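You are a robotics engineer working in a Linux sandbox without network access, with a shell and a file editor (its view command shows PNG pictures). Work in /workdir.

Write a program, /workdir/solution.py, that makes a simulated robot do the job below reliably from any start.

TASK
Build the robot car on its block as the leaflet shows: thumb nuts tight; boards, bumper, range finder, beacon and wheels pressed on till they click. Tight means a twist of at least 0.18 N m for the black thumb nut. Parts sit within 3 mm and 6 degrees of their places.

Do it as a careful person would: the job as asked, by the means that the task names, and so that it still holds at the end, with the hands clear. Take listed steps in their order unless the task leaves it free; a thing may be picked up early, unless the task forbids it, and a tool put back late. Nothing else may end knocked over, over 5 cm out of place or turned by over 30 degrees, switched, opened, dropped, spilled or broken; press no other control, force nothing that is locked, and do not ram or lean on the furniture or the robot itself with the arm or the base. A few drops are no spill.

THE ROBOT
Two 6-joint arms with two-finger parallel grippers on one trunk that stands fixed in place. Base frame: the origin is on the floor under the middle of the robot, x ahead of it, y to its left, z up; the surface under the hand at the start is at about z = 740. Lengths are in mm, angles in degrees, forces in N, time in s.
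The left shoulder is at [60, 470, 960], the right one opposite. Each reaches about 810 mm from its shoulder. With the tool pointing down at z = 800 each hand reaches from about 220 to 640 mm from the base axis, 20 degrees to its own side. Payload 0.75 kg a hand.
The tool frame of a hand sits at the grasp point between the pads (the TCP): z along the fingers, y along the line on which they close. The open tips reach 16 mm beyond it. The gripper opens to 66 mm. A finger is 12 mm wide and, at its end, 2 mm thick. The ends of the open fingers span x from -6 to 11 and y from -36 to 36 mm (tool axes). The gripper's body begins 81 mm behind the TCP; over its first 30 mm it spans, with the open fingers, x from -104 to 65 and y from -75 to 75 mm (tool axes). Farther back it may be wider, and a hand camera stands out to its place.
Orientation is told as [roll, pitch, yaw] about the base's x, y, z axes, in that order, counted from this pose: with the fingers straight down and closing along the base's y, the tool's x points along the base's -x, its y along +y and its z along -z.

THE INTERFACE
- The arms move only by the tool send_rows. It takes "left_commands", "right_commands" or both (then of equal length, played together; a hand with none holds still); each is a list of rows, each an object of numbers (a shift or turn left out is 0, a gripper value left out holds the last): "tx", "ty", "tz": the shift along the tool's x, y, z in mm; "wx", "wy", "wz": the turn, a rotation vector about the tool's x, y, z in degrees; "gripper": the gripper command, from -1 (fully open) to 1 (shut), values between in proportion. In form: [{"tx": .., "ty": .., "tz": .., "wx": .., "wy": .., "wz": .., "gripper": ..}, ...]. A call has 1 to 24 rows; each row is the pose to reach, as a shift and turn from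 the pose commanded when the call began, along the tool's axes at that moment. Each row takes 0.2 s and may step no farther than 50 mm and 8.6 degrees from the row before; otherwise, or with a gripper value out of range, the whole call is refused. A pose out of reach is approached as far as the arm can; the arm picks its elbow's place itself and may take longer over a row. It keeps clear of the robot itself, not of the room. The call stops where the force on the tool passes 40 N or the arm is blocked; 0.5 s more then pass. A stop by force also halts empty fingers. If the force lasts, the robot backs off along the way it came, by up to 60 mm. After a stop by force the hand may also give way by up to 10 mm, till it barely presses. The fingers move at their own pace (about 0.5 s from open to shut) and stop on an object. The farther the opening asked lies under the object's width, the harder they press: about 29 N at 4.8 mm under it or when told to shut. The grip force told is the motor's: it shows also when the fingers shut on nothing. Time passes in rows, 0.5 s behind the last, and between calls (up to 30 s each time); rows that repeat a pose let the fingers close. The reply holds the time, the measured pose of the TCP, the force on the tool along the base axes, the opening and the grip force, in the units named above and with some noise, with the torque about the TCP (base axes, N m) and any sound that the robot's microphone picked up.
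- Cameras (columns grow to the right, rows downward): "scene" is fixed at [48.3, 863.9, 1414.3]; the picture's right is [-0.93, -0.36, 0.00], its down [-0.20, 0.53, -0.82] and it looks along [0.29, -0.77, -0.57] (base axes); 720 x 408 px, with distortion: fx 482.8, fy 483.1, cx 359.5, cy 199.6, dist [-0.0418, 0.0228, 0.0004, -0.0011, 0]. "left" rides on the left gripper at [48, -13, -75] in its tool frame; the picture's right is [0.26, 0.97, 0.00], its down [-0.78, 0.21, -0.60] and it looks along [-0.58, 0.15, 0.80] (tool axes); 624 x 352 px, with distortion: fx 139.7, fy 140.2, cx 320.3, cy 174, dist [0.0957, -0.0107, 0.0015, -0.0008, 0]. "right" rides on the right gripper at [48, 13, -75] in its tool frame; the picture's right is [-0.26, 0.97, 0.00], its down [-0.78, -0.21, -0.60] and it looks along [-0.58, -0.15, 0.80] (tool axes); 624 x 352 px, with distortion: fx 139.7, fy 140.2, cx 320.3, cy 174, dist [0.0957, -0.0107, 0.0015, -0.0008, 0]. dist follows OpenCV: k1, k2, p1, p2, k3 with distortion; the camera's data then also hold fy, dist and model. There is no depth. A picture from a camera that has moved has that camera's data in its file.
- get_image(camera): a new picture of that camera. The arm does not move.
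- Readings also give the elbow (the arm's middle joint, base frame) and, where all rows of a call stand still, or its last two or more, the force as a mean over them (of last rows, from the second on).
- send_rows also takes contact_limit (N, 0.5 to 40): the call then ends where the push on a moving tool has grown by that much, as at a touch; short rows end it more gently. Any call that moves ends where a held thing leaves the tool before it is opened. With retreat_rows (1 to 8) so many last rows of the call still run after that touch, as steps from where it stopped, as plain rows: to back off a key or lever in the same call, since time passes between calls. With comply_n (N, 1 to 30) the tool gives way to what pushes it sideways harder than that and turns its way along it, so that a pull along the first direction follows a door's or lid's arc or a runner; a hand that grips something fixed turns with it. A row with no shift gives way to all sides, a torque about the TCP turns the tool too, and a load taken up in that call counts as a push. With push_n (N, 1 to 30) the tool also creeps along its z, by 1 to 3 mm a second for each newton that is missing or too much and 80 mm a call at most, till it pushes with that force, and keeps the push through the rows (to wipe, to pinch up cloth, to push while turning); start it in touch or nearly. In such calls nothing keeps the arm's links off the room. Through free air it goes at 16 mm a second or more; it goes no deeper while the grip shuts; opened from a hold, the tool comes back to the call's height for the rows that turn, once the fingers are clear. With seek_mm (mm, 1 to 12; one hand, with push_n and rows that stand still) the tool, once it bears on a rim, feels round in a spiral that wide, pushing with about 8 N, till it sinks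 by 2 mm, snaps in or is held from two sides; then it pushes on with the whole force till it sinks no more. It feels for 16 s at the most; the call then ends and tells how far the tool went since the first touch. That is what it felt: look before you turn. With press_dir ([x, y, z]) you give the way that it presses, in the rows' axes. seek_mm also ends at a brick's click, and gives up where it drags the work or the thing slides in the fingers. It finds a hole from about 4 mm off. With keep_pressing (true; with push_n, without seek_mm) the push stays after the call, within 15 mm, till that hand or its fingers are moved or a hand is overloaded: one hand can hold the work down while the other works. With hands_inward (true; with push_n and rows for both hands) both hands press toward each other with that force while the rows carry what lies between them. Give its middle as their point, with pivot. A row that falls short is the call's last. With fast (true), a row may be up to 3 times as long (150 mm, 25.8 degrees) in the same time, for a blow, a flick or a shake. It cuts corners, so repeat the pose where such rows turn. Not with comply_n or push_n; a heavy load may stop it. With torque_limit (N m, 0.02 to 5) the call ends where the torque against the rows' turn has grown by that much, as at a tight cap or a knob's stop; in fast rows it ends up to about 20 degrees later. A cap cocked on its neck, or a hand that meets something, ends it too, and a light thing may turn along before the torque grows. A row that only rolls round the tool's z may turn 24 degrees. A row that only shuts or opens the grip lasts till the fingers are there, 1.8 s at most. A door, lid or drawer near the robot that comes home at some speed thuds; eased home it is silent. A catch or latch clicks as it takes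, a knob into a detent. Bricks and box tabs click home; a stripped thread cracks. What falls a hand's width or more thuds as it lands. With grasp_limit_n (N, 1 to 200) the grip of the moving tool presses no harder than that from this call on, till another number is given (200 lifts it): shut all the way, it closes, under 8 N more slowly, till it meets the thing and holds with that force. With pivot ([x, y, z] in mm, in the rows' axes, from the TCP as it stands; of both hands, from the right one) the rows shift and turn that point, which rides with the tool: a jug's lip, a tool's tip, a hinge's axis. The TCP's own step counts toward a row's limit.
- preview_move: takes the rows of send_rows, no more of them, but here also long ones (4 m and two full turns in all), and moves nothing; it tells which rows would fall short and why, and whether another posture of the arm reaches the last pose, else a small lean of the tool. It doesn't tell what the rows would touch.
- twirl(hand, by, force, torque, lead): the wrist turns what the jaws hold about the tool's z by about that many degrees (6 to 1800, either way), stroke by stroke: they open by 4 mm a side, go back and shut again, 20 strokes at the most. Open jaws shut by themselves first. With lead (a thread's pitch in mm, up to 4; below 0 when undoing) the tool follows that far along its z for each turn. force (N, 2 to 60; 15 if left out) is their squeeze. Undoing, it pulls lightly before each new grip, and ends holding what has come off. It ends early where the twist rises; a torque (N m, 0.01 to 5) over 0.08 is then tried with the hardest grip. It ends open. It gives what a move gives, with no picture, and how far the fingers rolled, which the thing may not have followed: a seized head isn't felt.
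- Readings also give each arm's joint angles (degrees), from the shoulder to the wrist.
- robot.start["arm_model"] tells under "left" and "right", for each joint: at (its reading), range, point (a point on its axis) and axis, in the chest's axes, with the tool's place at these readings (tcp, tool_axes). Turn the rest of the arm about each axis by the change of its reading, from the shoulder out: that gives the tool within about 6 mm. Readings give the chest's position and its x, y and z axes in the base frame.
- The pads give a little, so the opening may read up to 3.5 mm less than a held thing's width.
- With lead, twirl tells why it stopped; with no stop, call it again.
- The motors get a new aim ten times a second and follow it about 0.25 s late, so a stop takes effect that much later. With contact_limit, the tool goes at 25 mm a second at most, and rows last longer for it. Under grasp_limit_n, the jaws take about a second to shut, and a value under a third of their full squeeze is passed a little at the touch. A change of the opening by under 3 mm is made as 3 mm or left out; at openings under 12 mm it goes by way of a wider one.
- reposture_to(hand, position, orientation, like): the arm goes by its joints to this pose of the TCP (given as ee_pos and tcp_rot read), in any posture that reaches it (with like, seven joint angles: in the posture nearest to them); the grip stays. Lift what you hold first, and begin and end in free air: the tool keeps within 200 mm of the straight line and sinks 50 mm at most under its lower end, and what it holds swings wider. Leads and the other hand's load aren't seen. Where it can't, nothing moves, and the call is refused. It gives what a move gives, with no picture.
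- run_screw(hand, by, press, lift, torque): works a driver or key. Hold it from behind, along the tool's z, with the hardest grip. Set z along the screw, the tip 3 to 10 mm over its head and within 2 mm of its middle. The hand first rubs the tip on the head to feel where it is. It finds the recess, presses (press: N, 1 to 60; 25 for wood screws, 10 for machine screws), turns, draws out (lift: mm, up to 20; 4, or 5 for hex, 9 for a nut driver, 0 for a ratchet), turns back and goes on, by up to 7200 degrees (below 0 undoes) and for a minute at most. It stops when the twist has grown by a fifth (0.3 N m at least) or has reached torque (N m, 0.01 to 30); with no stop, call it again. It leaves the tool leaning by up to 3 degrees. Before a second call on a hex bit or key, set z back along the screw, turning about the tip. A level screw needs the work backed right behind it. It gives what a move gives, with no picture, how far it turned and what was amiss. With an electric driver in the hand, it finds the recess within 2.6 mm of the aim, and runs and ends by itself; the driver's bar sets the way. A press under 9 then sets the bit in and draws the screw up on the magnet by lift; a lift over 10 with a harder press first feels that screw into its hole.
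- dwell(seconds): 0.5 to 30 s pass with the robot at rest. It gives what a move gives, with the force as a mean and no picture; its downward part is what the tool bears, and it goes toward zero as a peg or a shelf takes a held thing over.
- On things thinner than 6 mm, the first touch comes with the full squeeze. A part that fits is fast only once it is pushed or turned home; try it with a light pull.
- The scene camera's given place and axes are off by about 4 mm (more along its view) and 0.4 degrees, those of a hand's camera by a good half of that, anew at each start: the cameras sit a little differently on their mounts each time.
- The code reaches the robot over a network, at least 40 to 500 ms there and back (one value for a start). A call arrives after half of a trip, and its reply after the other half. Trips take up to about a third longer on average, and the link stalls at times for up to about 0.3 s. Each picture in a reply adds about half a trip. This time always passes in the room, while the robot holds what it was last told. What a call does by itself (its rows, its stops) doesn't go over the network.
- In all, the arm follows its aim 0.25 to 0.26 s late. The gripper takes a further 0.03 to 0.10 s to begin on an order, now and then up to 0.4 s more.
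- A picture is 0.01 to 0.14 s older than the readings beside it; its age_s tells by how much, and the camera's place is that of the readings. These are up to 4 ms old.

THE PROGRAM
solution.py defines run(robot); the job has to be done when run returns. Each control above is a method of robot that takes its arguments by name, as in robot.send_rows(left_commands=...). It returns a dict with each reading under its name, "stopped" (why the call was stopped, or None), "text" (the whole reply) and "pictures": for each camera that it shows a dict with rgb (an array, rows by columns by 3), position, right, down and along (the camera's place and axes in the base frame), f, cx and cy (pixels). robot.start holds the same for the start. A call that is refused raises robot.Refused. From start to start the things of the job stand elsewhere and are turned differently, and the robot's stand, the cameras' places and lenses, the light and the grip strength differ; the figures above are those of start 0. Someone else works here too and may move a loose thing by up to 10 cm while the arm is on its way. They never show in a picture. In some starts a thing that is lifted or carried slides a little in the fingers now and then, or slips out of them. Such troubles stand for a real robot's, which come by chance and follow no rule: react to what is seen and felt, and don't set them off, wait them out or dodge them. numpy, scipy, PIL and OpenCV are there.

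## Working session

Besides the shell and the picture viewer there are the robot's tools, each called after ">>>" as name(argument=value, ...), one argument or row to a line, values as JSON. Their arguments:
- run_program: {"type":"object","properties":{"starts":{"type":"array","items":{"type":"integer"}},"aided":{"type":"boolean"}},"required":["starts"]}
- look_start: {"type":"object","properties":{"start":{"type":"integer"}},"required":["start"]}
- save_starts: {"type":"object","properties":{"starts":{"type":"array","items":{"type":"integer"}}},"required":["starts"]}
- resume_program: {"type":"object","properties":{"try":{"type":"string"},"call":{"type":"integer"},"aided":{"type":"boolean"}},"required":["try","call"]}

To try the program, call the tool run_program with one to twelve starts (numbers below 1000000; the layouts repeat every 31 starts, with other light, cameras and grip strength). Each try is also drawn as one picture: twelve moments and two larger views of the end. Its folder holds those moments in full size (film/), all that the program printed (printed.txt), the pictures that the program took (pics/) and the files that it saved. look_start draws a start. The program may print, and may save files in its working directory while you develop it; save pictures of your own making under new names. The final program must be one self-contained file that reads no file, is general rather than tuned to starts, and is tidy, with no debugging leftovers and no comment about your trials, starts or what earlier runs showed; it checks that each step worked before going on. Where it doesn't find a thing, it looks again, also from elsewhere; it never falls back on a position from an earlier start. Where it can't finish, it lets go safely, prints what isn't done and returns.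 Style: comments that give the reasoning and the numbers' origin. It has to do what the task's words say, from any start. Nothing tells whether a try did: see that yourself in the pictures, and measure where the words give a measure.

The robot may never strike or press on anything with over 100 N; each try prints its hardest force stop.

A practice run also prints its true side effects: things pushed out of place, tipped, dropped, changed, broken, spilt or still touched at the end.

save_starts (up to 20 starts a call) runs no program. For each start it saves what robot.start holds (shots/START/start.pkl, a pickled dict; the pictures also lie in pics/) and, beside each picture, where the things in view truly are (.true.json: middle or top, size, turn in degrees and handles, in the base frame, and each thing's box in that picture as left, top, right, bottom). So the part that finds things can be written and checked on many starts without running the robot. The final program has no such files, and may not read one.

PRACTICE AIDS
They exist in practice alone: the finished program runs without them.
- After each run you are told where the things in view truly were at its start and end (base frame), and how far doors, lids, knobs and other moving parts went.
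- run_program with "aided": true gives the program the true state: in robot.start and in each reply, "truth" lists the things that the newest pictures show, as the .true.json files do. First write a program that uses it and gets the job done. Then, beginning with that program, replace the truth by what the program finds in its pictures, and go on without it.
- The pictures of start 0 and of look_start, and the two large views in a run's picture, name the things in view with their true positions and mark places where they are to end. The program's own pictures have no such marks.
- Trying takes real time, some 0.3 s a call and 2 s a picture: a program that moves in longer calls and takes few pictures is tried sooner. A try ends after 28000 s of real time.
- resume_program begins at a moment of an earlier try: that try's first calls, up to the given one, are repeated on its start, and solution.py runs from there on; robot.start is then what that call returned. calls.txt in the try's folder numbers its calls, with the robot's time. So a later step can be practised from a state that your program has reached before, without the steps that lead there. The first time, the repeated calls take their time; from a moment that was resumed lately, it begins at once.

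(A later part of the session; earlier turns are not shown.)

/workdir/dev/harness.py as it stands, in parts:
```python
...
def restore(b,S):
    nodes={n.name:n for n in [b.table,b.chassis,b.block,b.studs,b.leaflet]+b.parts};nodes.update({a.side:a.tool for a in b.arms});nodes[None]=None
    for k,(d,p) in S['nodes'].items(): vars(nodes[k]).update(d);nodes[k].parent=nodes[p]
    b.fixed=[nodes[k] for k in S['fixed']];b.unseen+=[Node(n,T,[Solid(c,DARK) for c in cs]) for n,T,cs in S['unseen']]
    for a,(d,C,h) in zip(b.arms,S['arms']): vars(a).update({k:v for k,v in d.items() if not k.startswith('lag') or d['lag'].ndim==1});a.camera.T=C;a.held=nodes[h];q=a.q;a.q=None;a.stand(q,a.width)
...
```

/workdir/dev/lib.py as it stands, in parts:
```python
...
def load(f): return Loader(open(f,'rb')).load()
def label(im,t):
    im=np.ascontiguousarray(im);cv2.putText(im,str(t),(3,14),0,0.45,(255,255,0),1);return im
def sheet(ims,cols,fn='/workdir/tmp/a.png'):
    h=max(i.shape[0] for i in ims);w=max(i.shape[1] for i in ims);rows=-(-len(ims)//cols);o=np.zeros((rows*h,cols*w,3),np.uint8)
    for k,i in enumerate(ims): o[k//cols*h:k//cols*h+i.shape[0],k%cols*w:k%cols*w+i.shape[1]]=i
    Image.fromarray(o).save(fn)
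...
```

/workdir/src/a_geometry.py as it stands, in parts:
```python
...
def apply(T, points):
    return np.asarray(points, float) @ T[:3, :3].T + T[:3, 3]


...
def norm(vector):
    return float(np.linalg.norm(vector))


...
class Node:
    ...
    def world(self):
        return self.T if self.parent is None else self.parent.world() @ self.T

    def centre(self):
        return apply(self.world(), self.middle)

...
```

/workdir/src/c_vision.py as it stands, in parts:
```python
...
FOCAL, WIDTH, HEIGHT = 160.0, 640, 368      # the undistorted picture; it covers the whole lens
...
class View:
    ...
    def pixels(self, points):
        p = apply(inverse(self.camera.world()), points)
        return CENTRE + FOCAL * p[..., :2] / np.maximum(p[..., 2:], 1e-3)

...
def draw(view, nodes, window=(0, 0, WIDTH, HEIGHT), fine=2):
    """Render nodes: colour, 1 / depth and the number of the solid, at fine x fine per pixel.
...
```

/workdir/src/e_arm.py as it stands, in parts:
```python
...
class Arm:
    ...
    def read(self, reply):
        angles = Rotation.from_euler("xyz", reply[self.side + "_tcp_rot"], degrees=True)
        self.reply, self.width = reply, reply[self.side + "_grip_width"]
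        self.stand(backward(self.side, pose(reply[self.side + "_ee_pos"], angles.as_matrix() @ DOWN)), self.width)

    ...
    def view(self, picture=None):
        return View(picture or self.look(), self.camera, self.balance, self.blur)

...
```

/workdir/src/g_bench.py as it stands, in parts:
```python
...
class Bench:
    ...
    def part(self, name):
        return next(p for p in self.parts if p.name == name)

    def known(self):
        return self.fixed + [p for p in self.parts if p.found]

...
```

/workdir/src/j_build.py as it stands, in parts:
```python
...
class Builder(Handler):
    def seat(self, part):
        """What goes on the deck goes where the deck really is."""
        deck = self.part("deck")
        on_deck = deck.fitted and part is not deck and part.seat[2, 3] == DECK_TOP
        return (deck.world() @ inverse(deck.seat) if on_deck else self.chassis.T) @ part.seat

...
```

```bash
cd /workdir && cat src/i_move.py src/j_build.py; cat dev/harness.py dev/lib.py dev/ov.py dev/build.py dev/sub.py; cat tmp/x7.py
```

```text
# ----------------------------------------------------------------------------------------------
# Handling: taking a part up, carrying it and letting it go.
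# ----------------------------------------------------------------------------------------------

ROOM = 20.0             # mm kept from everything on a long move; the joints trail by up to half of it
IN_GRIP = (0.7, 0.4, 0.5, 0.5, 2, 0.7)     # how a part may sit off in the jaws: it can pivot about y


class Handler(Bench):

    def obstacles(self, but=None):
        return [node for node in self.known() + self.unseen if node is not but]

    def use(self, arm):
        """Make room for this arm."""
        for other in self.arms:
            if other is not arm and norm(other.tool.T[:3, 3] - station(other.side, *PARKED)[:3, 3]) > 60:
                self.travel(other, station(other.side, *PARKED))

    def travel(self, arm, goal, width=None):
        """Go to a pose by the lowest arc that keeps clear; the shoulder lifts it in the middle."""
        points = hand_points(max(arm.width, width or 0))[0][::2]
        if arm.held:
            points = np.vstack([points, apply(arm.held.T, np.vstack([arm.held.corners, arm.held.skin[0]]))])
        obstacles, t = self.obstacles(arm.held), np.linspace(0, 1, 25)
        best = (-np.inf, None)
        for lift in (0, 2, 4, 7, 10, 14, 20, 28):
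            wait = min(lift / 30, 0.2)
            path = arm.q + np.outer(np.clip((t - wait) / (1 - 2 * wait), 0, 1), arm.joints(goal) - arm.q)
            path[:, 1] -= lift * np.minimum(1, np.minimum(t, 1 - t) / 0.3)
            swept = np.array([apply(arm.true_pose(q), points) for q in path])
            room = np.array([min(clearance(obstacles, p, 0.0, ROOM), arm.over_platform(q, points) + 8)
                             for p, q in zip(swept, path)])
            near_ends = [room[k] - 2 + 0.15 * np.linalg.norm(swept[:, 0] - swept[k, 0], axis=1) for k in (0, -1)]
            best = max(best, ((room - np.minimum(ROOM, np.minimum(*near_ends))).min(), path), key=lambda b: b[0])
            if best[0] >= 0:
                break
        note("travel", arm.side, lift, best[0]) if best[0] < 0 else None
        self.check(arm, arm.follow(best[1], width=width))

    def check(self, arm, stopped):
        if stopped:
            raise Failed(f"the {arm.side} arm was stopped ({stopped})")

    def go(self, arm, goal, pace=0.4, free=True):
        self.check(arm, arm.follow(arm.line(goal), pace, free=free))

    def inspect(self, arm, part, reaches=(6, 3)):
        """Take a picture and fit the tool and this part to it. Returns how well the part agrees."""
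        view = arm.view()
        nodes = [node for node in self.known() if node is not part] + [part] + arm.fingers
        wanted = [node for node in self.car() + [self.studs] if node is not part] + [part]
        before, was = arm.tool.T, part.T
        agreement = arm.sight(view, nodes, [part], wanted, reaches)
        debug(self, arm, view, nodes, part, agreement, before, was)
        return agreement[part][0]

    def pick(self, part, leg):
        arm, grip, hold, part.T = leg.arm, leg.grip, leg.grip.T, leg.start
        self.use(arm)
        self.travel(arm, backed(part.T @ hold, STANDOFF), grip.opening)
        part.expect(ON_TABLE, pose(part.centre()))
        if self.inspect(arm, part, (12, 6, 3)) < AGREES / 2:
            raise Failed(f"the {part.name} isn't where it was")
        self.go(arm, backed(part.T @ hold, 16))
        part.expect((1.5, 1.5, 0.3, 0.2, 0.2, 2), pose(part.centre()))
        self.inspect(arm, part)
        arm.settle(backed(part.T @ hold, 16), (1, 1, 3), PINCH, 3)
        arm.settle(part.T @ hold, (1.2, 1.2, 1.0), PINCH, 4)
        note("gripping", part.name, arm.miss(part.T @ hold, PINCH))
        if part.name == "deck":
            self.go(arm, shifted(part.T @ hold, -Z * 3), 0.2, free=False)
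            note("touch", arm.miss(part.T @ hold, PINCH))
        arm.grip(0)
        note("width", arm.width, grip.width)
        if abs(arm.width + 1.7 - grip.width) > 4:
            raise Failed(f"the jaws didn't get the {part.name}")
        # The jaws have centred it and turned it square to themselves.
        six = step_of(inverse(arm.tool.T) @ part.T @ hold) * (1, 0, 1, 0, 1, 0)
        part.T, part.parent, arm.held = step(six) @ inverse(hold), arm.tool, part
        self.go(arm, shifted(arm.tool.T, Z * LIFT))
        self.watch(arm, (8, 5, 3))

    def watch(self, arm, reaches=(5, 3), share=1.0):
        """See how the held part sits in the jaws."""
        arm.held.expect(np.multiply(IN_GRIP, share), arm.tool.T @ pose(PINCH))
        if self.inspect(arm, arm.held, reaches) < AGREES / 2:
            raise Failed(f"the {arm.held.name} has slipped")

    def holding(self, arm, T):
        """The tool's pose at which the held part has the pose T."""
        return T @ inverse(arm.held.T)

    def let_go(self, arm, opening, parent=None):
        part, arm.held = arm.held, None
        part.attach(parent)
        arm.grip(opening)
        self.go(arm, backed(arm.tool.T, STANDOFF))

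    def set_down(self, part, leg):
        arm = leg.arm
        self.travel(arm, self.holding(arm, shifted(leg.end, Z * LIFT)))
        self.watch(arm)
        self.go(arm, self.holding(arm, shifted(leg.end, -Z * 1.5)), 0.25, free=False)
        self.let_go(arm, leg.grip.opening)
        part.raised = 0.0
        part.T = leg.end
        part.expect(ON_TABLE, pose(part.centre()))
        self.inspect(arm, part, (8, 5, 3))


# ----------------------------------------------------------------------------------------------
# Building.
# ----------------------------------------------------------------------------------------------

# A part goes in from about 1 mm off, and the arm scatters by half of that.
PECKS = [(0, 0), (0, 0), *circle((0, 0), 1.1, 6)[[0, 3, 1, 4, 2, 5]], (0, 0), *circle((0, 0), 2.0, 9)[np.arange(9) * 4 % 9]]
TIGHT = 0.18            # N m, from the task


class Builder(Handler):

    def seat(self, part):
        """What goes on the deck goes where the deck really is."""
        deck = self.part("deck")
        on_deck = deck.fitted and part is not deck and part.seat[2, 3] == DECK_TOP
        return (deck.world() @ inverse(deck.seat) if on_deck else self.chassis.T) @ part.seat

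    def fetch(self, part):
        """Get the part into a hand that can put it in; returns that leg."""
        for _ in range(4):
            cost, leg = plan(self.arms, part, self.seat(part), self.obstacles(part))
            if leg is None:
                raise Failed(f"no grip on the {part.name} has room")
            note("leg", part.name, leg.arm.side, cost, leg.last, "lean", [round(np.degrees(np.arccos(-(T @ leg.grip.T)[2, 2].clip(-1, 1)))) for T in (leg.start, leg.end)], apply(leg.grip.T, PINCH))
            self.pick(part, leg)
            if leg.last:
                return leg
            self.set_down(part, leg)
        raise Failed(f"the {part.name} couldn't be handed on")

    def peck(self, arm, seat, entry):
        """Lower the held part; if it lands on the rim, lift it and try beside. Sliding it about
        instead would drag the chassis along. Returns where the part is off the seat's place."""
        def above(height, beside=(0, 0)):
            return self.holding(arm, shifted(seat, (*beside, height)))

        def off():
            point = apply(inverse(seat), self.mouth(arm.held))
            return apply(arm.held.world(), point) - apply(seat, point)

        self.travel(arm, above(entry + HOVER))
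        self.watch(arm)
        for count, beside in enumerate(PECKS):
            self.go(arm, above(entry + 5, beside), 0.25)
            if count % 3 == 0:
                self.watch(arm, share=0.4)
            self.go(arm, above(max(entry - 6, -2), beside), 0.1, free=False)
            note("peck", np.array(beside), off())
            if off()[2] < entry - 2.5:
                return off()
            self.go(arm, above(entry + 10, off()[:2]), free=False)
        raise Failed(f"the {arm.held.name} doesn't go in")

    def mouth(self, part):
        return apply(self.seat(part), (-75, 0, 0) if part.name == "deck" else (0, 0, 0))

    def insert(self, part, leg):
        arm, seat = leg.arm, leg.end
        off = self.hinge(arm, seat) if part.name == "deck" else self.peck(arm, seat, part.entry)
        if part.entry > 6:
            self.go(arm, self.holding(arm, shifted(seat, (*off[:2], -2.5))), 0.2, free=False)
        note("seated", step_of(inverse(seat) @ part.world()))

    def hinge(self, arm, seat):
        """Thread the deck on the front stud with its rear end up, then swing that down on the other."""
        deck, front = arm.held, seat @ flat(-75, 0, 0)

        def swung(rear_up, beside=0.0):
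            return front @ step((0, 0, 0, 0, -np.degrees(rear_up / 150), np.degrees(beside / 150))) @ flat(75, 0, 0)

        off = self.peck(arm, swung(10), deck.entry)
        off[2] = deck.entry - 7
        for beside in (0, 0, 1.2, -1.2, 0, 2.4, -2.4, 3.6, -3.6):
            self.go(arm, self.holding(arm, shifted(swung(11, beside), off)), 0.2, free=False)
            self.go(arm, self.holding(arm, shifted(swung(1, beside), off)), 0.1, free=False)
            self.watch(arm)
            rear = apply(inverse(seat) @ deck.world(), (75, 0, 0))
            note("swing", beside, rear, apply(inverse(seat) @ deck.world(), (-75, 0, 0)))
            if rear[2] < deck.entry - 2.5:
                return off
        raise Failed("the deck doesn't go on the rear stud")

    def verify(self, arm, part):
        part.expect((1.5, 1.5, 1.5, 2, 2, 2), pose(part.centre()))
        agreement = self.inspect(arm, part)
        note("placed", part.name, agreement, step_of(inverse(self.seat(part)) @ part.world()))
        part.fitted = True

    def press(self, arm, point, way, most=33):
        """Push ever harder till something clicks. Returns whether it did."""
        start = last = arm.q.copy()
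        for force in range(9, most + 1, 4):
            goal = start + arm.bearing(start, point, way * force)
            stopped = arm.follow([last, goal], 0.3, free=False)
            clicked, last = "heard:" in arm.reply["text"], goal
            note("press", force, stopped, extra_text(arm.reply), arm.reply[arm.side + "_contact_force"])
            if stopped or clicked:
                break
        if not stopped:
            arm.follow([last, arm.q], 0.5, free=False)
        return clicked

    def screw(self, nut):
        """Run a nut down stroke by stroke, then turn on till the jaws slip, which they do at 0.4 N m or so."""
        seat = self.chassis.T @ nut.seat
        way = stroke(self.arms, nut, seat, self.obstacles(nut))
        if way is None:
            raise Failed(f"no hand has room to turn the {nut.name}")
        arm, grip, yaws = way
        opening, longest = grip.width + NUT_PLAY, yaws[0] - yaws[-1]
        height = min(nut.world()[2, 3] - seat[2, 3], NUT_TRAVEL + 1)
        note("stroke", arm.side, np.degrees(np.arccos(-grip.T[2, 2])), yaws[0], yaws[-1], height)

        def tools(span):
            """Aimed 1 mm low, so that the hand never lifts the car by the nut."""
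            return np.array([seat @ flat(0, 0, height - 1, yaw) @ grip.T for yaw in yaws if yaw <= yaws[-1] + span])

        def measure():
            nut.T = shifted(nut.seat, Z * height)
            nut.expect((0.3, 0.3, 1, 0.3, 0.3, 0.1))
            self.inspect(arm, nut)
            return float(np.clip(nut.T[2, 3] - DECK_TOP, 0, NUT_TRAVEL + 1))

        def swing(span, width, pieces=1):
            """Go back with open jaws, then clockwise. Returns the torque read after each piece."""
            path, twists = arm.joints(tools(span)), []
            back = arm.joints(tools(longest))[::-1]
            back = back[np.abs(back - arm.q).sum(1).argmin():len(path)]
            self.check(arm, arm.follow(np.vstack([arm.q, back[1:], path[0]]), width=opening))
            for piece in np.array_split(path[1:], pieces):
                stopped = arm.follow(np.vstack([arm.q, piece]), width=width, free=False)
                twists.append(np.nan if stopped else arm.reply[arm.side + "_wrist_torque"][2])
            note(span, stopped, height, arm.width, np.array(twists), arm.miss(tools(span)[-1], PINCH))
            if arm.width < grip.width - 4:
                raise Failed(f"the jaws missed the {nut.name}")
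            return np.array(twists)

        self.use(arm)
        self.travel(arm, backed(tools(0)[0], STANDOFF), opening)
        height = measure()
        arm.settle(tools(0)[0], (1.2, 1.2, 1.5), PINCH, 3)
        for count in range(1, 720 * int(NUT_TRAVEL) // longest + 3):
            if height > 0.4:
                span = min(longest, max(height * 360 - 100, 36))
                swing(span, 0)
                height -= span / 360
                if count % (1 + 280 // longest) == 0:
                    height = measure()
        # The torque that is read holds the joints' friction; a stroke with open jaws tells how much.
        # The knurl makes the jaws' hold rise and fall every 30 degrees, so it is read thrice a stroke.
        friction, twists = swing(36, opening, 3), [0, 0]
        while len(twists) < 900 // min(longest, 36) and sorted(twists)[-2] < 1.5 * TIGHT:
            height = max(height - 0.1, 0)
            twists.append(np.nan_to_num(swing(36, 0, 3) - friction).max())
        note("twists", np.array(twists))
        arm.follow([arm.aim, arm.q], 0.5, free=False)
        arm.grip(opening)
        self.go(arm, backed(arm.tool.T, STANDOFF))
        if sorted(twists)[-2] < TIGHT or measure() > 1.5:
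            raise Failed(f"the {nut.name} didn't get tight")
import pickle,time,os,sys
np.set_printoptions(suppress=True,linewidth=220,precision=2)
class Proxy:
    "counts and logs calls"
    def __init__(s,robot,n=0,verbose=False):
        s.robot,s.n,s.start,s.Refused,s.verbose,s.log=robot,n,robot.start,robot.Refused,verbose,open('log.txt','w')
    def __getattr__(s,name):
        def call(**kw):
            r=getattr(s.robot,name)(**kw);s.n+=1
            a={k:(len(v) if k.endswith('commands') else v) for k,v in kw.items()}
            print('####',s.n,name,a,'\n',r.get('text'),file=s.log,flush=True)
            return r
        return call
def _cls(n): return globals()[n]
def _new(n): c=globals()[n];return c.__new__(c)
class _Named:
    pass
class Saver(pickle.Pickler):
    def persistent_id(s,o):
        if isinstance(o,Proxy): return 'robot'
        if (isinstance(o,type) or callable(o)) and globals().get(getattr(o,'__name__',''),None) is o and getattr(o,'__module__',None)==_cls.__module__: return 'g:'+o.__name__
class Loader(pickle.Unpickler):
    robot=None
    def persistent_load(s,p): return Loader.robot if p=='robot' else globals()[p[2:]]
def dump(o,f):
    with open(f,'wb') as h: Saver(h).dump(o)
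def overlay(v,nodes,window=None,s=2,gamma=.75):
    window=window or (0,0,WIDTH,HEIGHT);l,t,r,b=window
    col,near,num,_=draw(v,nodes,window,s)
    im=cv2.resize(v.image[t:b,l:r],None,fx=s,fy=s,interpolation=cv2.INTER_CUBIC).clip(0,255);im=(255*(im/255)**gamma).astype(np.uint8)
    g=col.sum(2);e=np.zeros(g.shape,bool);e[:,1:]|=np.abs(np.diff(g,axis=1))>14;e[1:]|=np.abs(np.diff(g,axis=0))>14
    im[e]=(0.5*im[e]+0.5*np.array([255,40,255])).astype(np.uint8);return im
def note(*a):
    print(*[f'{x:.2f}' if isinstance(x,(float,np.floating)) else x for x in a],flush=True,file=NOTES)
NOTES=open('notes.txt','a') if 'runs' in os.getcwd() else sys.stdout
SHOW=[0]
def debug(b,arm,view,nodes,part,agreement,before,was):
    n=getattr(arm.robot,'n',0);f=lambda v:'['+' '.join(f'{x:.1f}' for x in v)+']'
    ref=max((x for x in agreement if x is not part),key=lambda x:agreement[x][1])
    note(f'  #{n} see {agreement[part][0]:.2f}/{agreement[part][1]} {ref.name[:5]} {agreement[ref][0]:.2f} tool',f(step_of(inverse(before)@arm.tool.T)),'part',f(step_of(pose(-part.middle)@inverse(was)@part.T@pose(part.middle))))
    pickle.dump(dict(state(b),side=arm.side,part=part.name,image=view.image.astype(np.float16),extra=None),open(f'st{n}.pkl','wb'))
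    l,t,r,bb=view.window([part],45)
    if r-l>8 and bb-t>8: cv2.imwrite(f'ov{n:04d}.jpg',overlay(view,nodes,(l,t,r,bb),3 if r-l<170 else 2)[...,::-1])
def state(b):
    nodes=[b.table,b.chassis,b.block,b.studs,b.leaflet]+b.parts;nm=lambda n:None if n is None else n.name if n.name!='tool' else [a.side for a in b.arms if a.tool is n][0]
    plain=lambda o:{k:v for k,v in vars(o).items() if k in('T','found','fitted','raised','error','covariance','lag','lag_covariance','q','aim','width','balance','blur','told_mount','reply','clicked')}
    S=dict(nodes={n.name:(plain(n),nm(n.parent)) for n in nodes},fixed=[n.name for n in b.fixed],unseen=[(n.name,n.T,[s.corners for s in n.solids]) for n in b.unseen[1:]],arms=[(plain(a),a.camera.T,nm(a.held)) for a in b.arms])
    for a in S['arms']: a[0]['reply']={k:v for k,v in a[0]['reply'].items() if k not in('pictures',)}
    return S
def restore(b,S):
    nodes={n.name:n for n in [b.table,b.chassis,b.block,b.studs,b.leaflet]+b.parts};nodes.update({a.side:a.tool for a in b.arms});nodes[None]=None
    for k,(d,p) in S['nodes'].items(): vars(nodes[k]).update(d);nodes[k].parent=nodes[p]
    b.fixed=[nodes[k] for k in S['fixed']];b.unseen+=[Node(n,T,[Solid(c,DARK) for c in cs]) for n,T,cs in S['unseen']]
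    for a,(d,C,h) in zip(b.arms,S['arms']): vars(a).update({k:v for k,v in d.items() if not k.startswith('lag') or d['lag'].ndim==1});a.camera.T=C;a.held=nodes[h];q=a.q;a.q=None;a.stand(q,a.width)
def checkpoint(b,what='',extra=None):
    n=b.arms[0].robot.n;S=state(b);S['extra']=extra;pickle.dump(S,open(f'cp{n}.pkl','wb'));note('== checkpoint',n,what)
def resumed(robot,run,n):
    import glob
    S=pickle.load(open(glob.glob(f'/workdir/runs/{run}*/cp{n}.pkl')[0],'rb'))
    robot=Proxy(robot,n);robot.start=pickle.load(open('/workdir/shots/0/start.pkl','rb'));b=Builder(robot);restore(b,S);b.extra=S['extra'];return b
def truth_of(b,name):
    r=max((a.reply for a in b.arms),key=lambda r:r.get('time',0));t=r.get('truth') or []
    return [(x['centre'],x['yaw'],x.get('tilt')) for x in (t['things'] if isinstance(t,dict) else t) if name in x['name']]
_send=Arm.send
def send(a,aims,width=None,**kw):
    q0,a0=a.q.copy(),a.aim.copy();r=_send(a,aims,width,**kw)
    if 'runs' in os.getcwd():
        with open('moves.pkl','ab') as h: pickle.dump(dict(n=a.robot.n,side=a.side,q0=q0,a0=a0,aims=np.array(aims),q=a.q.copy(),lag=a.lag.copy(),F=a.reply[a.side+'_contact_force'],M=a.reply[a.side+'_wrist_torque'],t=a.reply['time'],held=a.held and a.held.name,stopped=r),h)
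    return r
Arm.send=send
def moves(run):
    import glob
    o=[];h=open(glob.glob(f'/workdir/runs/{run}*')[0]+'/moves.pkl','rb')
    try:
        while 1: o.append(pickle.load(h))
    except EOFError: return o
def extra_text(r): return [l for l in r['text'].split('\n') if not l.startswith(('left_','right_','chest','time','left joints','right joints'))]
"offline: all of src in this namespace plus viewing helpers"
import glob,re,pickle,json,time,sys,os
P=lambda v:v
for f in sorted(glob.glob('/workdir/src/*.py')): exec(compile(open(f).read(),f,'exec'))
exec(open('/workdir/dev/harness.py').read())
from PIL import Image
def load(f): return Loader(open(f,'rb')).load()
def label(im,t):
    im=np.ascontiguousarray(im);cv2.putText(im,str(t),(3,14),0,0.45,(255,255,0),1);return im
def sheet(ims,cols,fn='/workdir/tmp/a.png'):
    h=max(i.shape[0] for i in ims);w=max(i.shape[1] for i in ims);rows=-(-len(ims)//cols);o=np.zeros((rows*h,cols*w,3),np.uint8)
    for k,i in enumerate(ims): o[k//cols*h:k//cols*h+i.shape[0],k%cols*w:k%cols*w+i.shape[1]]=i
    Image.fromarray(o).save(fn)
def pictures(run,side=None):
    o=[]
    for f in sorted(glob.glob(f'{run}/pics/*.png')):
        n,s=os.path.basename(f)[:-4].split('_')[:2]
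        if s=='scene' or (side and s!=side) or not os.path.exists(f[:-3]+'json'): continue
        p=json.load(open(f[:-3]+'json'));p['rgb']=np.array(Image.open(f).convert('RGB'));p['side']=s;p['n']=int(n);o.append(p)
    return o
def start_of(k):
    class R: start=pickle.load(open(f'/workdir/shots/{k}/start.pkl','rb'))
    return R
def see(a,p,w=66): a.stand(backward(a.side,camera_pose(p)@inverse(a.told_mount)),w)
def ovs(run,ns=None,cols=4,size=300):
    run=glob.glob(f'/workdir/runs/{run}*')[0];fs=sorted(glob.glob(run+'/ov*.jpg'));fs=[f for f in fs if ns is None or int(f[-8:-4]) in ns];ims=[]
    for f in fs:
        im=np.array(Image.open(f));k=size/max(im.shape[:2]);ims.append(label(cv2.resize(im,None,fx=k,fy=k,interpolation=cv2.INTER_AREA),f[-8:-4]))
    sheet(ims,cols)
def offline(run,n):
    class R: start=Refused=None
    os.chdir('/workdir/tmp');b=resumed(R(),run,n);os.chdir('/workdir');return b
def why(b,p,end=True,top=3):
    obs=b.obstacles(p);ghost=Node('ghost',np.eye(4),p.solids)
    for a in b.arms:
        rows=[]
        for T in p.twins(b.seat(p) if end else p.world())[::3 if p.period==0 else 1]:
            tools=T@np.array([g.T for g in p.grips]);c=strain(a,tools,p.entry+HOVER if end else LIFT);ghost.T=T
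            for k in np.nonzero(np.isfinite(c))[0]:
                g=p.grips[k];pts,m=hand_points(min(g.opening,g.width+RELEASE) if end else g.opening)
                sw=np.vstack([apply(backed(tools[k],by),pts) for by in (0,20,STANDOFF)])
                r=[(clearance([o],sw,np.tile(m,3),4.),o.name) for o in obs]+[(clearance([ghost],sw,0,4.),'own')]
                rows.append((min(r),np.degrees(np.arccos(-tools[k][2,2].clip(-1,1))),tools[k][2,0]>0,apply(g.T,PINCH),c[k]))
        rows.sort(key=lambda r:-r[0][0]);print(' ',p.name,'end' if end else 'start',a.side,len(rows),' '.join(f'[{r[0][0]:.1f} {r[0][1]} lean{r[1]:.0f} up{int(r[2])} {r[3].round()} c{r[4]:.1f}]' for r in rows[:top]))
"python dev/ov.py RUN size cols n n n..."
exec(open('/workdir/dev/lib.py').read())
ovs(sys.argv[1],[int(x) for x in sys.argv[4:]] or None,int(sys.argv[3]),int(sys.argv[2]))
"""python dev/build.py [dev script]: joins src/* into solution.py; with a script, appends the dev harness and it."""
import glob,re,sys
s=''.join(open(f).read() for f in sorted(glob.glob('/workdir/src/*.py')))
s=re.sub(r'\bP\((-?[\d.]+)\)',r'\1',s)
if len(sys.argv)>1: s+='\n\n'+open('/workdir/dev/harness.py').read()+'\n\n'+open(sys.argv[1]).read()
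compile(s,'solution.py','exec');open('/workdir/solution.py','w').write(s);print(len(s.splitlines()),'lines')
def sub(f,a,b,n=1):
    f='/workdir/'+f;s=open(f).read();assert a in s,(f,a);open(f,'w').write(s.replace(a,b,n))
def run(robot):
    b=resumed(robot,'035',391);b.screw(b.parts[10]);checkpoint(b,'nuts')
    for part in b.parts[11:16]:
        leg=b.fetch(part);b.insert(part,leg);arm=leg.arm;checkpoint(b,'in',(leg.arm.side,leg.end))
        if part.clicks: b.press(arm,part.centre(),-Z);note(step_of(inverse(leg.end)@part.world()))
        b.let_go(leg.arm,leg.grip.width+RELEASE,b.chassis);b.verify(leg.arm,part);checkpoint(b,part.name)
```

```bash
cd /workdir && awk '/checkpoint 616/{f=1} f' runs/039_start0/notes.txt | cut -c1-170; python dev/ov.py 039 330 4 627 631 633 638 686 688 690 700
```

```text
== checkpoint 616 breadboard
leg battery left 6.80 True lean [48, 48] [ 0.  0. 32.]
  #619 see 0.71/106 block 0.51 tool [-0.8 0.0 0.0 0.1 -0.2 0.1] part [-1.3 -0.2 -0.0 -0.0 -0.0 1.4]
  #621 see 0.63/137 block 0.53 tool [-0.2 -0.1 0.1 0.0 -0.0 0.0] part [0.2 0.0 -0.0 -0.0 -0.0 0.1]
gripping battery [-0.64  0.24 -0.79]
width 25.00 26
  #627 see 0.56/158 block 0.51 tool [-0.1 -0.1 0.0 0.0 -0.0 -0.0] part [0.7 0.2 -0.9 -0.1 0.2 0.2]
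  #631 see 0.51/145 contr 0.39 tool [0.7 -0.5 -0.2 0.1 -0.1 -0.0] part [0.7 0.1 -0.5 0.1 -2.0 0.1]
  #633 see 0.42/150 contr 0.37 tool [0.3 -0.2 -0.0 0.1 -0.0 -0.0] part [0.0 0.0 -0.0 0.0 -0.2 0.0]
peck [0 0] [ 0.01 -1.32 15.28]
seated [-3.31  1.97 14.95  0.11  1.5  -0.4 ]
== checkpoint 635 in
  #638 see 0.06/129 bread 0.40 tool [0.5 -0.0 -0.3 0.1 -0.1 -0.0] part [-0.4 -0.2 0.3 -0.6 -0.1 -0.3]
placed battery 0.06 [  3.67  -1.52  15.25  -2.26  -0.71 179.29]
== checkpoint 638 battery
leg beacon right 5.77 True lean [36, 54] [ 0.  0. 20.]
  #643 see 0.53/71 block 0.36 tool [0.6 0.6 -0.7 -0.1 0.1 -0.1] part [0.0 0.7 -0.3 -0.5 -0.0 0.0]
  #645 see 0.63/90 chass 0.20 tool [0.2 0.1 0.2 -0.0 0.0 -0.0] part [0.0 0.3 -0.0 -0.6 -0.0 -0.0]
gripping beacon [0.   0.37 0.62]
width 16.00 16.20
  #649 see 0.58/100 chass 0.17 tool [-0.2 0.1 0.2 -0.1 0.0 -0.0] part [-0.1 -0.0 -0.4 -0.0 0.2 0.0]
  #651 see 0.39/64 deck 0.52 tool [-0.9 -0.6 0.1 0.1 0.1 -0.1] part [0.0 0.0 0.1 -0.0 0.1 0.0]
  #653 see 0.37/62 chass 0.11 tool [-0.0 -0.0 -0.1 -0.0 0.1 -0.0] part [-0.0 -0.0 -0.0 -0.0 0.0 0.0]
peck [0 0] [0.89 1.73 2.19]
seated [ 1.63 -1.07  2.19 -0.25 -0.23 -0.13]
== checkpoint 654 in
press 9 None ['heard: snap'] [1.3, 5.0, 17.1]
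[-0.62 -0.3   1.21 -2.69  2.21  1.49]
  #659 see 0.54/45 deck 0.59 tool [0.0 0.0 0.3 -0.1 -0.0 -0.1] part [-0.3 -0.6 -0.5 0.8 -0.2 0.0]
placed beacon 0.54 [ 0.85 -0.81  0.71 -3.1  -0.12 97.48]
== checkpoint 659 beacon
leg range finder right 9.40 False lean [42, 48] [ 2.   0.  18.2]
  #662 see 0.29/113 block 0.00 tool [0.0 0.0 -0.0 0.0 0.0 -0.0] part [-0.0 0.6 -0.9 -1.4 0.0 0.0]
  #664 see 0.32/133 block 0.00 tool [0.0 -0.0 0.0 0.0 0.0 0.0] part [-0.0 -0.2 0.2 0.4 0.0 0.0]
gripping range finder [ 0.46 -0.31 -0.38]
width 43.80 44.80
  #669 see 0.49/131 block 0.00 tool [0.0 0.0 0.0 0.0 0.0 0.0] part [0.1 -0.1 -0.9 0.1 2.4 0.1]
  #672 see 0.47/108 block 0.45 tool [0.3 0.1 0.2 0.0 -0.0 0.0] part [-0.1 0.0 -0.0 -0.0 0.4 -0.0]
  #676 see 0.43/97 block 0.40 tool [-0.1 -0.2 0.1 -0.0 0.0 -0.0] part [0.0 0.7 -0.0 0.0 0.0 0.0]
leg range finder left 3.71 True lean [12, 12] [ 2.   0.  18.2]
  #679 see 0.41/141 bumpe 0.40 tool [0.3 -0.3 -0.1 -0.1 -0.0 -0.0] part [-0.7 0.2 -0.0 0.0 -0.0 -0.2]
  #681 see 0.37/186 block 0.54 tool [-0.1 0.3 0.4 0.1 -0.0 -0.0] part [-0.5 0.2 -0.1 -0.0 -0.0 0.9]
gripping range finder [ 0.25  0.5  -0.33]
width 43.80 44.80
  #686 see 0.28/209 block 0.57 tool [0.0 0.2 0.3 -0.0 -0.1 -0.0] part [1.5 -0.3 1.1 0.0 2.2 0.0]
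  #688 see 0.30/221 deck 0.47 tool [-0.4 0.4 -0.4 -0.0 -0.0 0.0] part [-0.1 -0.1 -0.1 0.1 0.0 -0.1]
  #690 see 0.26/216 deck 0.37 tool [-0.0 -0.0 -0.1 0.0 0.0 0.0] part [0.2 -0.0 0.1 -0.0 -0.1 0.0]
peck [0 0] [ 1.06 -1.06  5.31]
peck [0 0] [ 0.46 -1.81  5.26]
peck [1.02 0.59] [ 1.22 -1.11  5.17]
  #700 see 0.22/226 deck 0.41 tool [0.1 0.3 -0.3 0.0 0.0 0.0] part [0.1 -0.0 0.0 -0.0 0.0 0.0]
peck [-1.02 -0.59] [-1.27 -2.16  5.3 ]
peck [0.   1.18] [1.45 0.41 5.42]
peck [-0.   -1.18] [ 0.33 -2.    5.24]
  #710 see 0.21/214 deck 0.38 tool [0.1 0.2 -0.2 0.0 0.0 0.0] part [0.0 -0.0 0.0 -0.0 0.0 0.0]
peck [-1.02  0.59] [ 0.03 -0.93  5.5 ]
peck [ 1.02 -0.59] [ 2.14 -1.25  5.53]
peck [0 0] [ 1.21 -1.01  5.24]
  #720 see 0.27/222 deck 0.43 tool [-0.1 0.2 -0.2 -0.0 0.0 -0.0] part [0.1 0.0 -0.0 0.0 -0.2 -0.0]
peck [1.94 0.71] [ 1.97 -0.83  5.65]
peck [-2.06  0.  ] [-0.27 -0.82  5.45]
peck [ 1.94 -0.71] [ 3.4  -1.11  5.48]
  #730 see 0.23/230 deck 0.38 tool [0.1 0.2 -0.2 -0.0 -0.0 0.0] part [-0.0 -0.0 -0.0 -0.0 -0.0 0.0]
peck [-1.58  1.33] [-0.55  0.84  5.93]
peck [ 1.03 -1.79] [ 1.7  -2.5   5.07]
peck [-0.36  2.03] [0.48 0.94 5.85]
  #740 see 0.24/224 deck 0.41 tool [0.0 0.2 -0.3 -0.0 0.0 0.0] part [0.0 0.0 0.0 0.0 0.1 -0.0]
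peck [-0.36 -2.03] [ 0.94 -2.44  5.42]
peck [1.03 1.79] [ 1.87 -0.34  5.39]
peck [-1.58 -1.33] [-1.57 -1.77  4.55]
```

View /workdir/tmp/a.png

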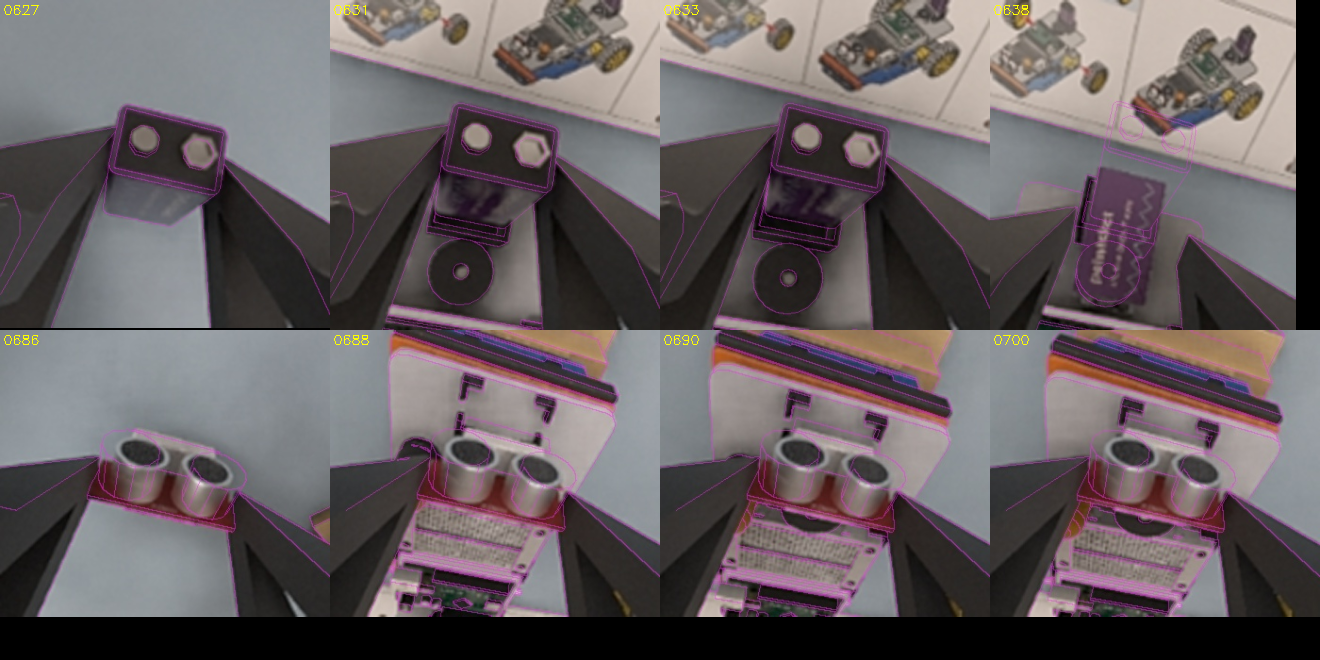

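```bash
cd /workdir && cat dev/bundle.py dev/params.py; python - <<'E'
import json
t=json.load(open('shots/0/pics/000_scene.true.json')) if 0 else None
import glob
f=glob.glob('shots/0/**/*true.json',recursive=True);print(f)
seen={}
for g in f:
    t=json.load(open(g));t=t['things'] if isinstance(t,dict) else t
    for x in t: seen[x['name']]=x
for k,x in seen.items(): print(k,{a:b for a,b in x.items() if a not in('name','box')})
E
```

```text
exec(open('/workdir/dev/vv.py').read())
RUN='/workdir/runs/006_start10/'
def world10():
    T=truth_poses(json.load(open('/workdir/shots/10/pics/000_scene.true.json'))['things'])
    T['chassis']=flat(512,-50.2,783.8);T['bumper']=T['bumper']@flat(2,0,0);T['deck']=T['deck']@flat(.5,0,0);T['finder']=lying(405,-317,749.5,128,14);T['beacon']=lying(419,-248,749,15,16);T['leaflet']=flat(706,-130,740,5)
    return T
def build(T):
    N={n:Node(n,t,make(n)) for n,t in T.items()}
    for n in('block','studs'): N[n]=Node(n,np.eye(4),make(n),N['chassis'])
    return N,[table(),N['block']]+[n for n in N.values() if n.name!='block']
def hull_edges(s):
    on=np.abs(s.corners@s.normals.T-s.offsets)<1e-3;i,j=np.nonzero(np.triu(on.astype(int)@on.T.astype(int)>=2,1));return i,j
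def derivs(N):
    "solid -> (param idx, dC)"
    D={}
    for n,node in N.items():
        ks=[k for k,f in enumerate(M.fn) if f==MAKE[n][0]];dC=[[] for s in node.solids]
        for k in ks:
            M.val[k]+=.01;S=make(n);M.val[k]-=.01
            for a,b,d in zip(node.solids,S,dC): d.append((b.corners-a.corners)/.01)
        for s,d in zip(node.solids,dC): D[s]=(node,np.array(ks,int),np.array(d).reshape(len(ks),len(s.corners),3),hull_edges(s))
    return D
def dim_jac(e,D):
    J=np.zeros((e.count,len(M.val)));ok=np.ones(e.count,bool);ids=np.array([id(s) for s in e.solids])
    for s in set(e.solids):
        node,ks,dC,(i,j)=D[s];m=np.nonzero(ids==id(s))[0];W=node.world();Xl=apply(inverse(W),e.points[m]);a,b=s.corners[i],s.corners[j]
        t=(((Xl[:,None]-a)*(b-a)).sum(2)/(((b-a)**2).sum(1)+1e-9)).clip(0,1);d=np.linalg.norm(Xl[:,None]-a-t[...,None]*(b-a),axis=2);k=d.argmin(1);r=np.arange(len(m));t=t[r,k]
        ok[m]=d[r,k]<1.0+1.5/np.linalg.norm(e.slopes[m],axis=1)
        if len(ks): J[np.ix_(m,ks)]=np.einsum('pmc,mc->mp',dC[:,i[k]]*(1-t)[None,:,None]+dC[:,j[k]]*t[None,:,None],e.slopes[m]@W[:3,:3])
    return J,ok
def bundle(views,N,nodes,free,wanted,reach,dims=True,dimsd=1.5,maxd=260):
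    D=derivs(N);nP=len(M.val);nf=6*len(free);n=nf+nP+6;data=[]
    for v in views:
        e=Edges(v,nodes,wanted,reach)
        if not e.count: continue
        Jd,ok=dim_jac(e,D);ok&=np.linalg.norm(e.points-v.camera.T[:3,3],axis=1)<maxd
        Jk=np.zeros((e.count,6));o=3*(v.p['side']=='right');Jk[:,o]=(e.normals*(e.pixels-CENTRE)).sum(1)/100;Jk[:,o+1:o+3]=e.normals
        data.append((v,e,e.jacobian([v.camera]),np.c_[e.jacobian(free),Jd*dims,Jk].astype(np.float32),ok));del e.score,e.correlation
    sp=np.r_[np.concatenate([f.spread for f in free]),np.full(nP,dimsd),np.full(6,KSD)];off=np.r_[np.concatenate([step_of(inverse(f.expected)@f.T) for f in free]),M.val-M.val0,np.zeros(6)]
    x=np.zeros(n);xc=[np.zeros(6) for d in data]
    for width in np.geomspace(reach*.6,max(reach*.15,.6),5):
        H=np.diag(sp**-2.);g=-off/sp**2;back=[];rs=[]
        for (v,e,Jc,J,ok),c in zip(data,xc):
            pr=Jc@c+J@x;sh,w=e.targets(pr,width);w=w*ok;cam=v.camera;rs.append(np.c_[sh-pr,w])
            Hc=np.diag(cam.spread**-2.)+Jc.T@(Jc*w[:,None]);gc=-step_of(inverse(cam.expected)@cam.T)/cam.spread**2+Jc.T@(w*sh)
            u=np.nonzero(np.abs(J).max(0))[0];Ju=J[:,u].astype(float);B=Jc.T@(Ju*w[:,None]);Hi=np.linalg.inv(Hc)
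            H[np.ix_(u,u)]+=Ju.T@(Ju*w[:,None])-B.T@Hi@B;g[u]+=Ju.T@(w*sh)-B.T@Hi@gc;back.append((Hi,gc,B,u))
            v.quality=(w.sum(),ok.sum());v.cov=Hi
        x=np.linalg.solve(H,g);xc=[Hi@(gc-B@x[u]) for Hi,gc,B,u in back]
    for d,c in zip(data,xc): d[0].camera.T=d[0].camera.T@step(c)
    for i,f in enumerate(free): f.T=f.T@step(x[6*i:6*i+6])
    M.val+=x[nf:nf+nP];rs=np.vstack(rs)
    for k,node in N.items(): node.solids=make(k)
    print('rms',np.sqrt((rs[:,0]**2*rs[:,1]).sum()/rs[:,1].sum()).round(3),'weight',rs[:,1].sum().round(),'of',len(rs),'dims step',np.abs(x[nf:nf+nP]).max().round(2),'K',x[-6:],flush=True)
    return np.sqrt(np.diag(np.linalg.inv(H)))[nf:nf+nP]
KSD=1e-3
def state_save(f,views,N): pickle.dump(dict(cams={v.p['name']:v.camera.T for v in views},q={v.p['name']:(getattr(v,'quality',0),getattr(v,'cov',0)) for v in views},T={k:n.T for k,n in N.items() if k not in('block','studs')}),open(f,'wb'))
def light(v):
    del v.p['rgb'];return v
CORR={'right':np.array([-1,0,0,.6,-.3,4.5]),'left':np.array([4,2,-8,1.3,-.7,-2.9])}
BAL={'right':np.float32([.97,.99,1.02]),'left':np.float32(balance_of(load(RUN+'survey_left_0.pkl')))}
NAMES=[os.path.basename(f)[:-4] for f in sorted(glob.glob(RUN+'*.pkl'))];NAMES=[n for n in NAMES if not re.match('finger|mutual|moves|scene|leafz',n)]
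def open_views(names,cams=None):
    V=[]
    for k in names:
        p=load(RUN+k+'.pkl');v=mkview(p);v.image*=BAL[p['side']];v.read=v.camera.T.copy();v.camera.expect([6,6,6,2,2,2],v.read@step(CORR[p['side']]))
        if cams and k in cams: v.camera.T=cams[k].copy()
        V.append(light(v))
    return V
def priors(N):
    T0=world10();free=[]
    for k,n in N.items():
        if k in('block','studs','leaflet'): continue
        T=n.T.copy();free.append(n)
        if k=='chassis': n.expect([5,5,1.5,.02,.02,3])
        elif k in('finder','beacon'): n.expect([.3,5,5,10,1,1])
        else:
            n.expect([.3,.3,.1,.1,.1,.4 if k[:3] not in('nut','lon','sho') else .01] if k[:5]!='wheel' else [.3,.3,.2,.1,.01,.4],T0[k])
            if k[:5]=='motor': n.spread[1]=1
            if k[:5]=='wheel': n.expected[2,3]=772.5
            n.T=T
    return free
def show(V,names,nodes,targets=None,half=110,s=3,cols=2,fn='/workdir/tmp/a.png'):
    ims=[]
    for i,k in enumerate(names):
        v=[v for v in V if v.p['name']==k][0]
        if targets is None: w=(100,0,540,260)
        else:
            l,t,r,b=v.window([targets[i]],12);c=np.array([l+r,t+b])//2;h=half
            c=np.clip(c,h,(WIDTH-h,HEIGHT-h));w=(c[0]-h,c[1]-h,c[0]+h,c[1]+h)
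        ims.append(label(overlay(v,nodes,w,s),k))
    sheet(ims,cols,fn)
def compare(V,N,nodes,part,names,size=330,fn='/workdir/tmp/a.png',centre=None,half=None,extra=None):
    "picture above, drawing below, both zoomed toward the part"
    top=[];bot=[]
    for k in names:
        v=[v for v in V if v.p['name']==k][0];n=N[part];C=np.vstack([s.corners for s in n.solids]);c=apply(n.world(),(C.min(0)+C.max(0))/2 if centre is None else centre);h=half or norm(C.max(0)-C.min(0))*.55
        T=v.camera.world();z=c-T[:3,3];d=norm(z);z/=d;x=np.cross(z,Z) if abs(z[2])<.97 else np.cross(z,n.world()[:3,0]);x/=norm(x);y=np.cross(z,x)
        a=(np.arange(size)-size/2+.5)/size*2*h;A,B=np.meshgrid(a,a);uv=v.pixels(c+A[...,None]*x+B[...,None]*y).astype(np.float32)
        top.append(label(cv2.remap(v.image,uv,None,cv2.INTER_CUBIC).clip(0,255).astype(np.uint8),k))
        l,t=np.maximum(uv.reshape(-1,2).min(0).astype(int)-2,0);r,b=np.minimum(uv.reshape(-1,2).max(0).astype(int)+3,(WIDTH,HEIGHT));col=draw(v,nodes,(l,t,r,b),4)[0]
        col=cv2.remap(col,(uv-np.float32([l,t])+.5)*4-.5,None,cv2.INTER_LINEAR);bot.append(col.clip(0,255).astype(np.uint8))
        g=cv2.Canny(bot[-1],15,30)>0;top[-1][g&(np.indices(g.shape).sum(0)%4<2)]=(255,0,255)
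    return top+bot
def reopen(f,pv=None,names=None):
    S=load(f)
    if pv: M.val[:]=np.load(pv)
    N,nodes=build(S['T']);return open_views(names or NAMES,S['cams']),N,nodes
import re
class Models:
    "b_models.py with its P() numbers as parameters"
    def __init__(s,g,path='/workdir/src/b_models.py'):
        s.path=path;s.src=open(path).read();s.val=[];s.fn=[];s.line=[];s.g=g
        def sub(m):
            s.val.append(float(m.group(1)));s.fn.append(re.findall(r'^def (\w+)',s.src[:m.start()],re.M)[-1]);s.line.append(s.src.count('\n',0,m.start())+1);return f'PV[{len(s.val)-1}]'
        code=re.sub(r'\bP\((-?[\d.]+)\)',sub,s.src);s.val=np.array(s.val);s.val0=s.val.copy();g['PV']=s.val;exec(code,g)
    def save(s):
        it=iter(s.val);open(s.path,'w').write(re.sub(r'\bP\((-?[\d.]+)\)',lambda m:'P(%g)'%round(next(it),1),s.src))
['shots/0/pics/000_scene.true.json', 'shots/0/pics/000_right.true.json', 'shots/0/pics/000_left.true.json']
drive motor {'centre': [642.0, -96.0, 751.0], 'size': [22.0, 65.0, 36.0], 'yaw': 15.0, 'tilt': 90, 'foot_top_z': [740.0, 762.0]}
motor clamp {'centre': [462.0, 391.0, 749.0], 'size': [102.0, 22.0, 18.0], 'yaw': 33.0, 'tilt': 0, 'foot_top_z': [740.0, 758.0]}
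cell pack {'centre': [495.0, 210.0, 755.0], 'size': [58.0, 31.0, 30.0], 'yaw': -124.0, 'tilt': 0, 'foot_top_z': [740.0, 770.0]}
short spacer {'centre': [257.0, 252.0, 746.0], 'size': [15.0, 15.0, 13.0], 'yaw': 70.0, 'tilt': 0, 'foot_top_z': [740.0, 753.0]}
long spacer {'centre': [313.0, 29.0, 760.0], 'size': [15.0, 15.0, 40.0], 'yaw': 120.0, 'tilt': 0, 'foot_top_z': [740.0, 780.0]}
car deck {'centre': [513.0, -357.0, 771.0], 'size': [86.0, 229.0, 22.0], 'yaw': -94.0, 'tilt': 0, 'foot_top_z': [760.0, 782.0]}
purple battery {'centre': [457.0, 310.0, 763.0], 'size': [26.0, 17.0, 46.0], 'yaw': -150.0, 'tilt': 0, 'foot_top_z': [740.0, 786.0]}
kit wheel {'centre': [579.0, -195.0, 773.0], 'size': [65.0, 65.0, 26.0], 'yaw': 79.0, 'tilt': 90, 'foot_top_z': [740.0, 805.0]}
driver board {'centre': [492.0, 471.0, 755.0], 'size': [43.0, 43.0, 30.0], 'yaw': -84.0, 'tilt': 0, 'foot_top_z': [740.0, 770.0]}
bumper {'centre': [604.0, 332.0, 750.0], 'size': [100.0, 18.0, 20.0], 'yaw': 68.0, 'tilt': 0, 'foot_top_z': [740.0, 760.0]}
black thumb nut {'centre': [498.0, -39.0, 747.0], 'size': [25.0, 25.0, 15.0], 'yaw': 72.0, 'tilt': 0, 'foot_top_z': [740.0, 755.0]}
kit breadboard {'centre': [478.0, -126.0, 745.0], 'size': [76.0, 44.0, 10.0], 'yaw': -87.0, 'tilt': 0, 'foot_top_z': [740.0, 749.0]}
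controller board {'centre': [468.0, -232.0, 750.0], 'size': [78.0, 60.0, 20.0], 'yaw': -30.0, 'tilt': 0, 'foot_top_z': [740.0, 760.0]}
```

```bash
cd /workdir && grep -h -o '"name": "[^"]*\(finder\|beacon\)[^}]*' -r shots --include=*.true.json | cut -c1-170 | sort | uniq | head -4; python - <<'E'
import json,glob
seen={}
for g in glob.glob('/workdir/shots/*/**/*true.json',recursive=True):
    t=json.load(open(g));t=t['things'] if isinstance(t,dict) else t
    for x in t: seen.setdefault(x['name'],x)
for k,x in seen.items():
    if any(w in k for w in('finder','beacon','chassis','leaf','block','stand')): print(k,{a:b for a,b in x.items() if a not in('name','box')})
print(list(seen))
E
cat >> dev/lib.py <<'E'
def shot(run,n):
    "Builder and View as they were at debug picture n"
    S=pickle.load(open(glob.glob(f'/workdir/runs/{run}*/st{n}.pkl')[0],'rb'))
    class R: start=pickle.load(open('/workdir/shots/0/start.pkl','rb'))
    b=Builder(R());restore(b,S);a=[x for x in b.arms if x.side==S['side']][0]
    v=a.view(R.start['pictures'][a.side]);v.image=S['image'].astype(np.float32);return b,a,v,b.part(S['part'])
def zoom(v,nodes,c,h,size=330,edges=True):
    T=v.camera.world();z=c-T[:3,3];z/=norm(z);x=np.cross(T[:3,1],z);x/=norm(x);y=np.cross(z,x)
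    a=(np.arange(size)-size/2+.5)/size*2*h;A,B=np.meshgrid(a,a);uv=v.pixels(c+A[...,None]*x+B[...,None]*y).astype(np.float32)
    im=(255*(cv2.remap(v.image,uv,None,cv2.INTER_CUBIC).clip(0,255)/255)**.7).astype(np.uint8)
    l,t=np.maximum(uv.reshape(-1,2).min(0).astype(int)-2,0);r,b=np.minimum(uv.reshape(-1,2).max(0).astype(int)+3,(WIDTH,HEIGHT));col=draw(v,nodes,(l,t,r,b),4)[0]
    col=cv2.remap(col,(uv-np.float32([l,t])+.5)*4-.5,None,cv2.INTER_LINEAR).clip(0,255).astype(np.uint8)
    if edges: g=cv2.Canny(col,10,24)>0;im[g&(np.indices(g.shape).sum(0)%4<2)]=(255,0,255)
    return im
E
python - <<'E'
exec(open('/workdir/dev/lib.py').read())
ims=[]
for n in (664,669,676,681,690):
    b,a,v,p=shot('039',n);ims.append(label(zoom(v,b.known()+a.fingers,p.centre(),32,400),n))
b,a,v,p=shot('039',633);ims.append(label(zoom(v,b.known()+a.fingers,apply(b.seat(p),(0,0,15)),30,400),633))
sheet(ims,3)
E
```

```text
"name": "range finder", "centre": [637.0, -420.0, 749.0], "size": [45.0, 19.0, 28.0], "yaw": -125.0, "tilt": 90, "foot_top_z": [740.0, 759.0]
"name": "range finder", "centre": [637.0, -420.0, 749.0], "size": [45.0, 19.0, 28.0], "yaw": -125.0, "tilt": 90, "foot_top_z": [740.0, 759.0], "box": [465, 283, 475, 296]
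range finder {'centre': [637.0, -420.0, 749.0], 'size': [45.0, 19.0, 28.0], 'yaw': -125.0, 'tilt': 90, 'foot_top_z': [740.0, 759.0]}
['drive motor', 'motor clamp', 'cell pack', 'short spacer', 'long spacer', 'car deck', 'purple battery', 'kit wheel', 'driver board', 'bumper', 'black thumb nut', 'kit breadboard', 'controller board', 'range finder']
```

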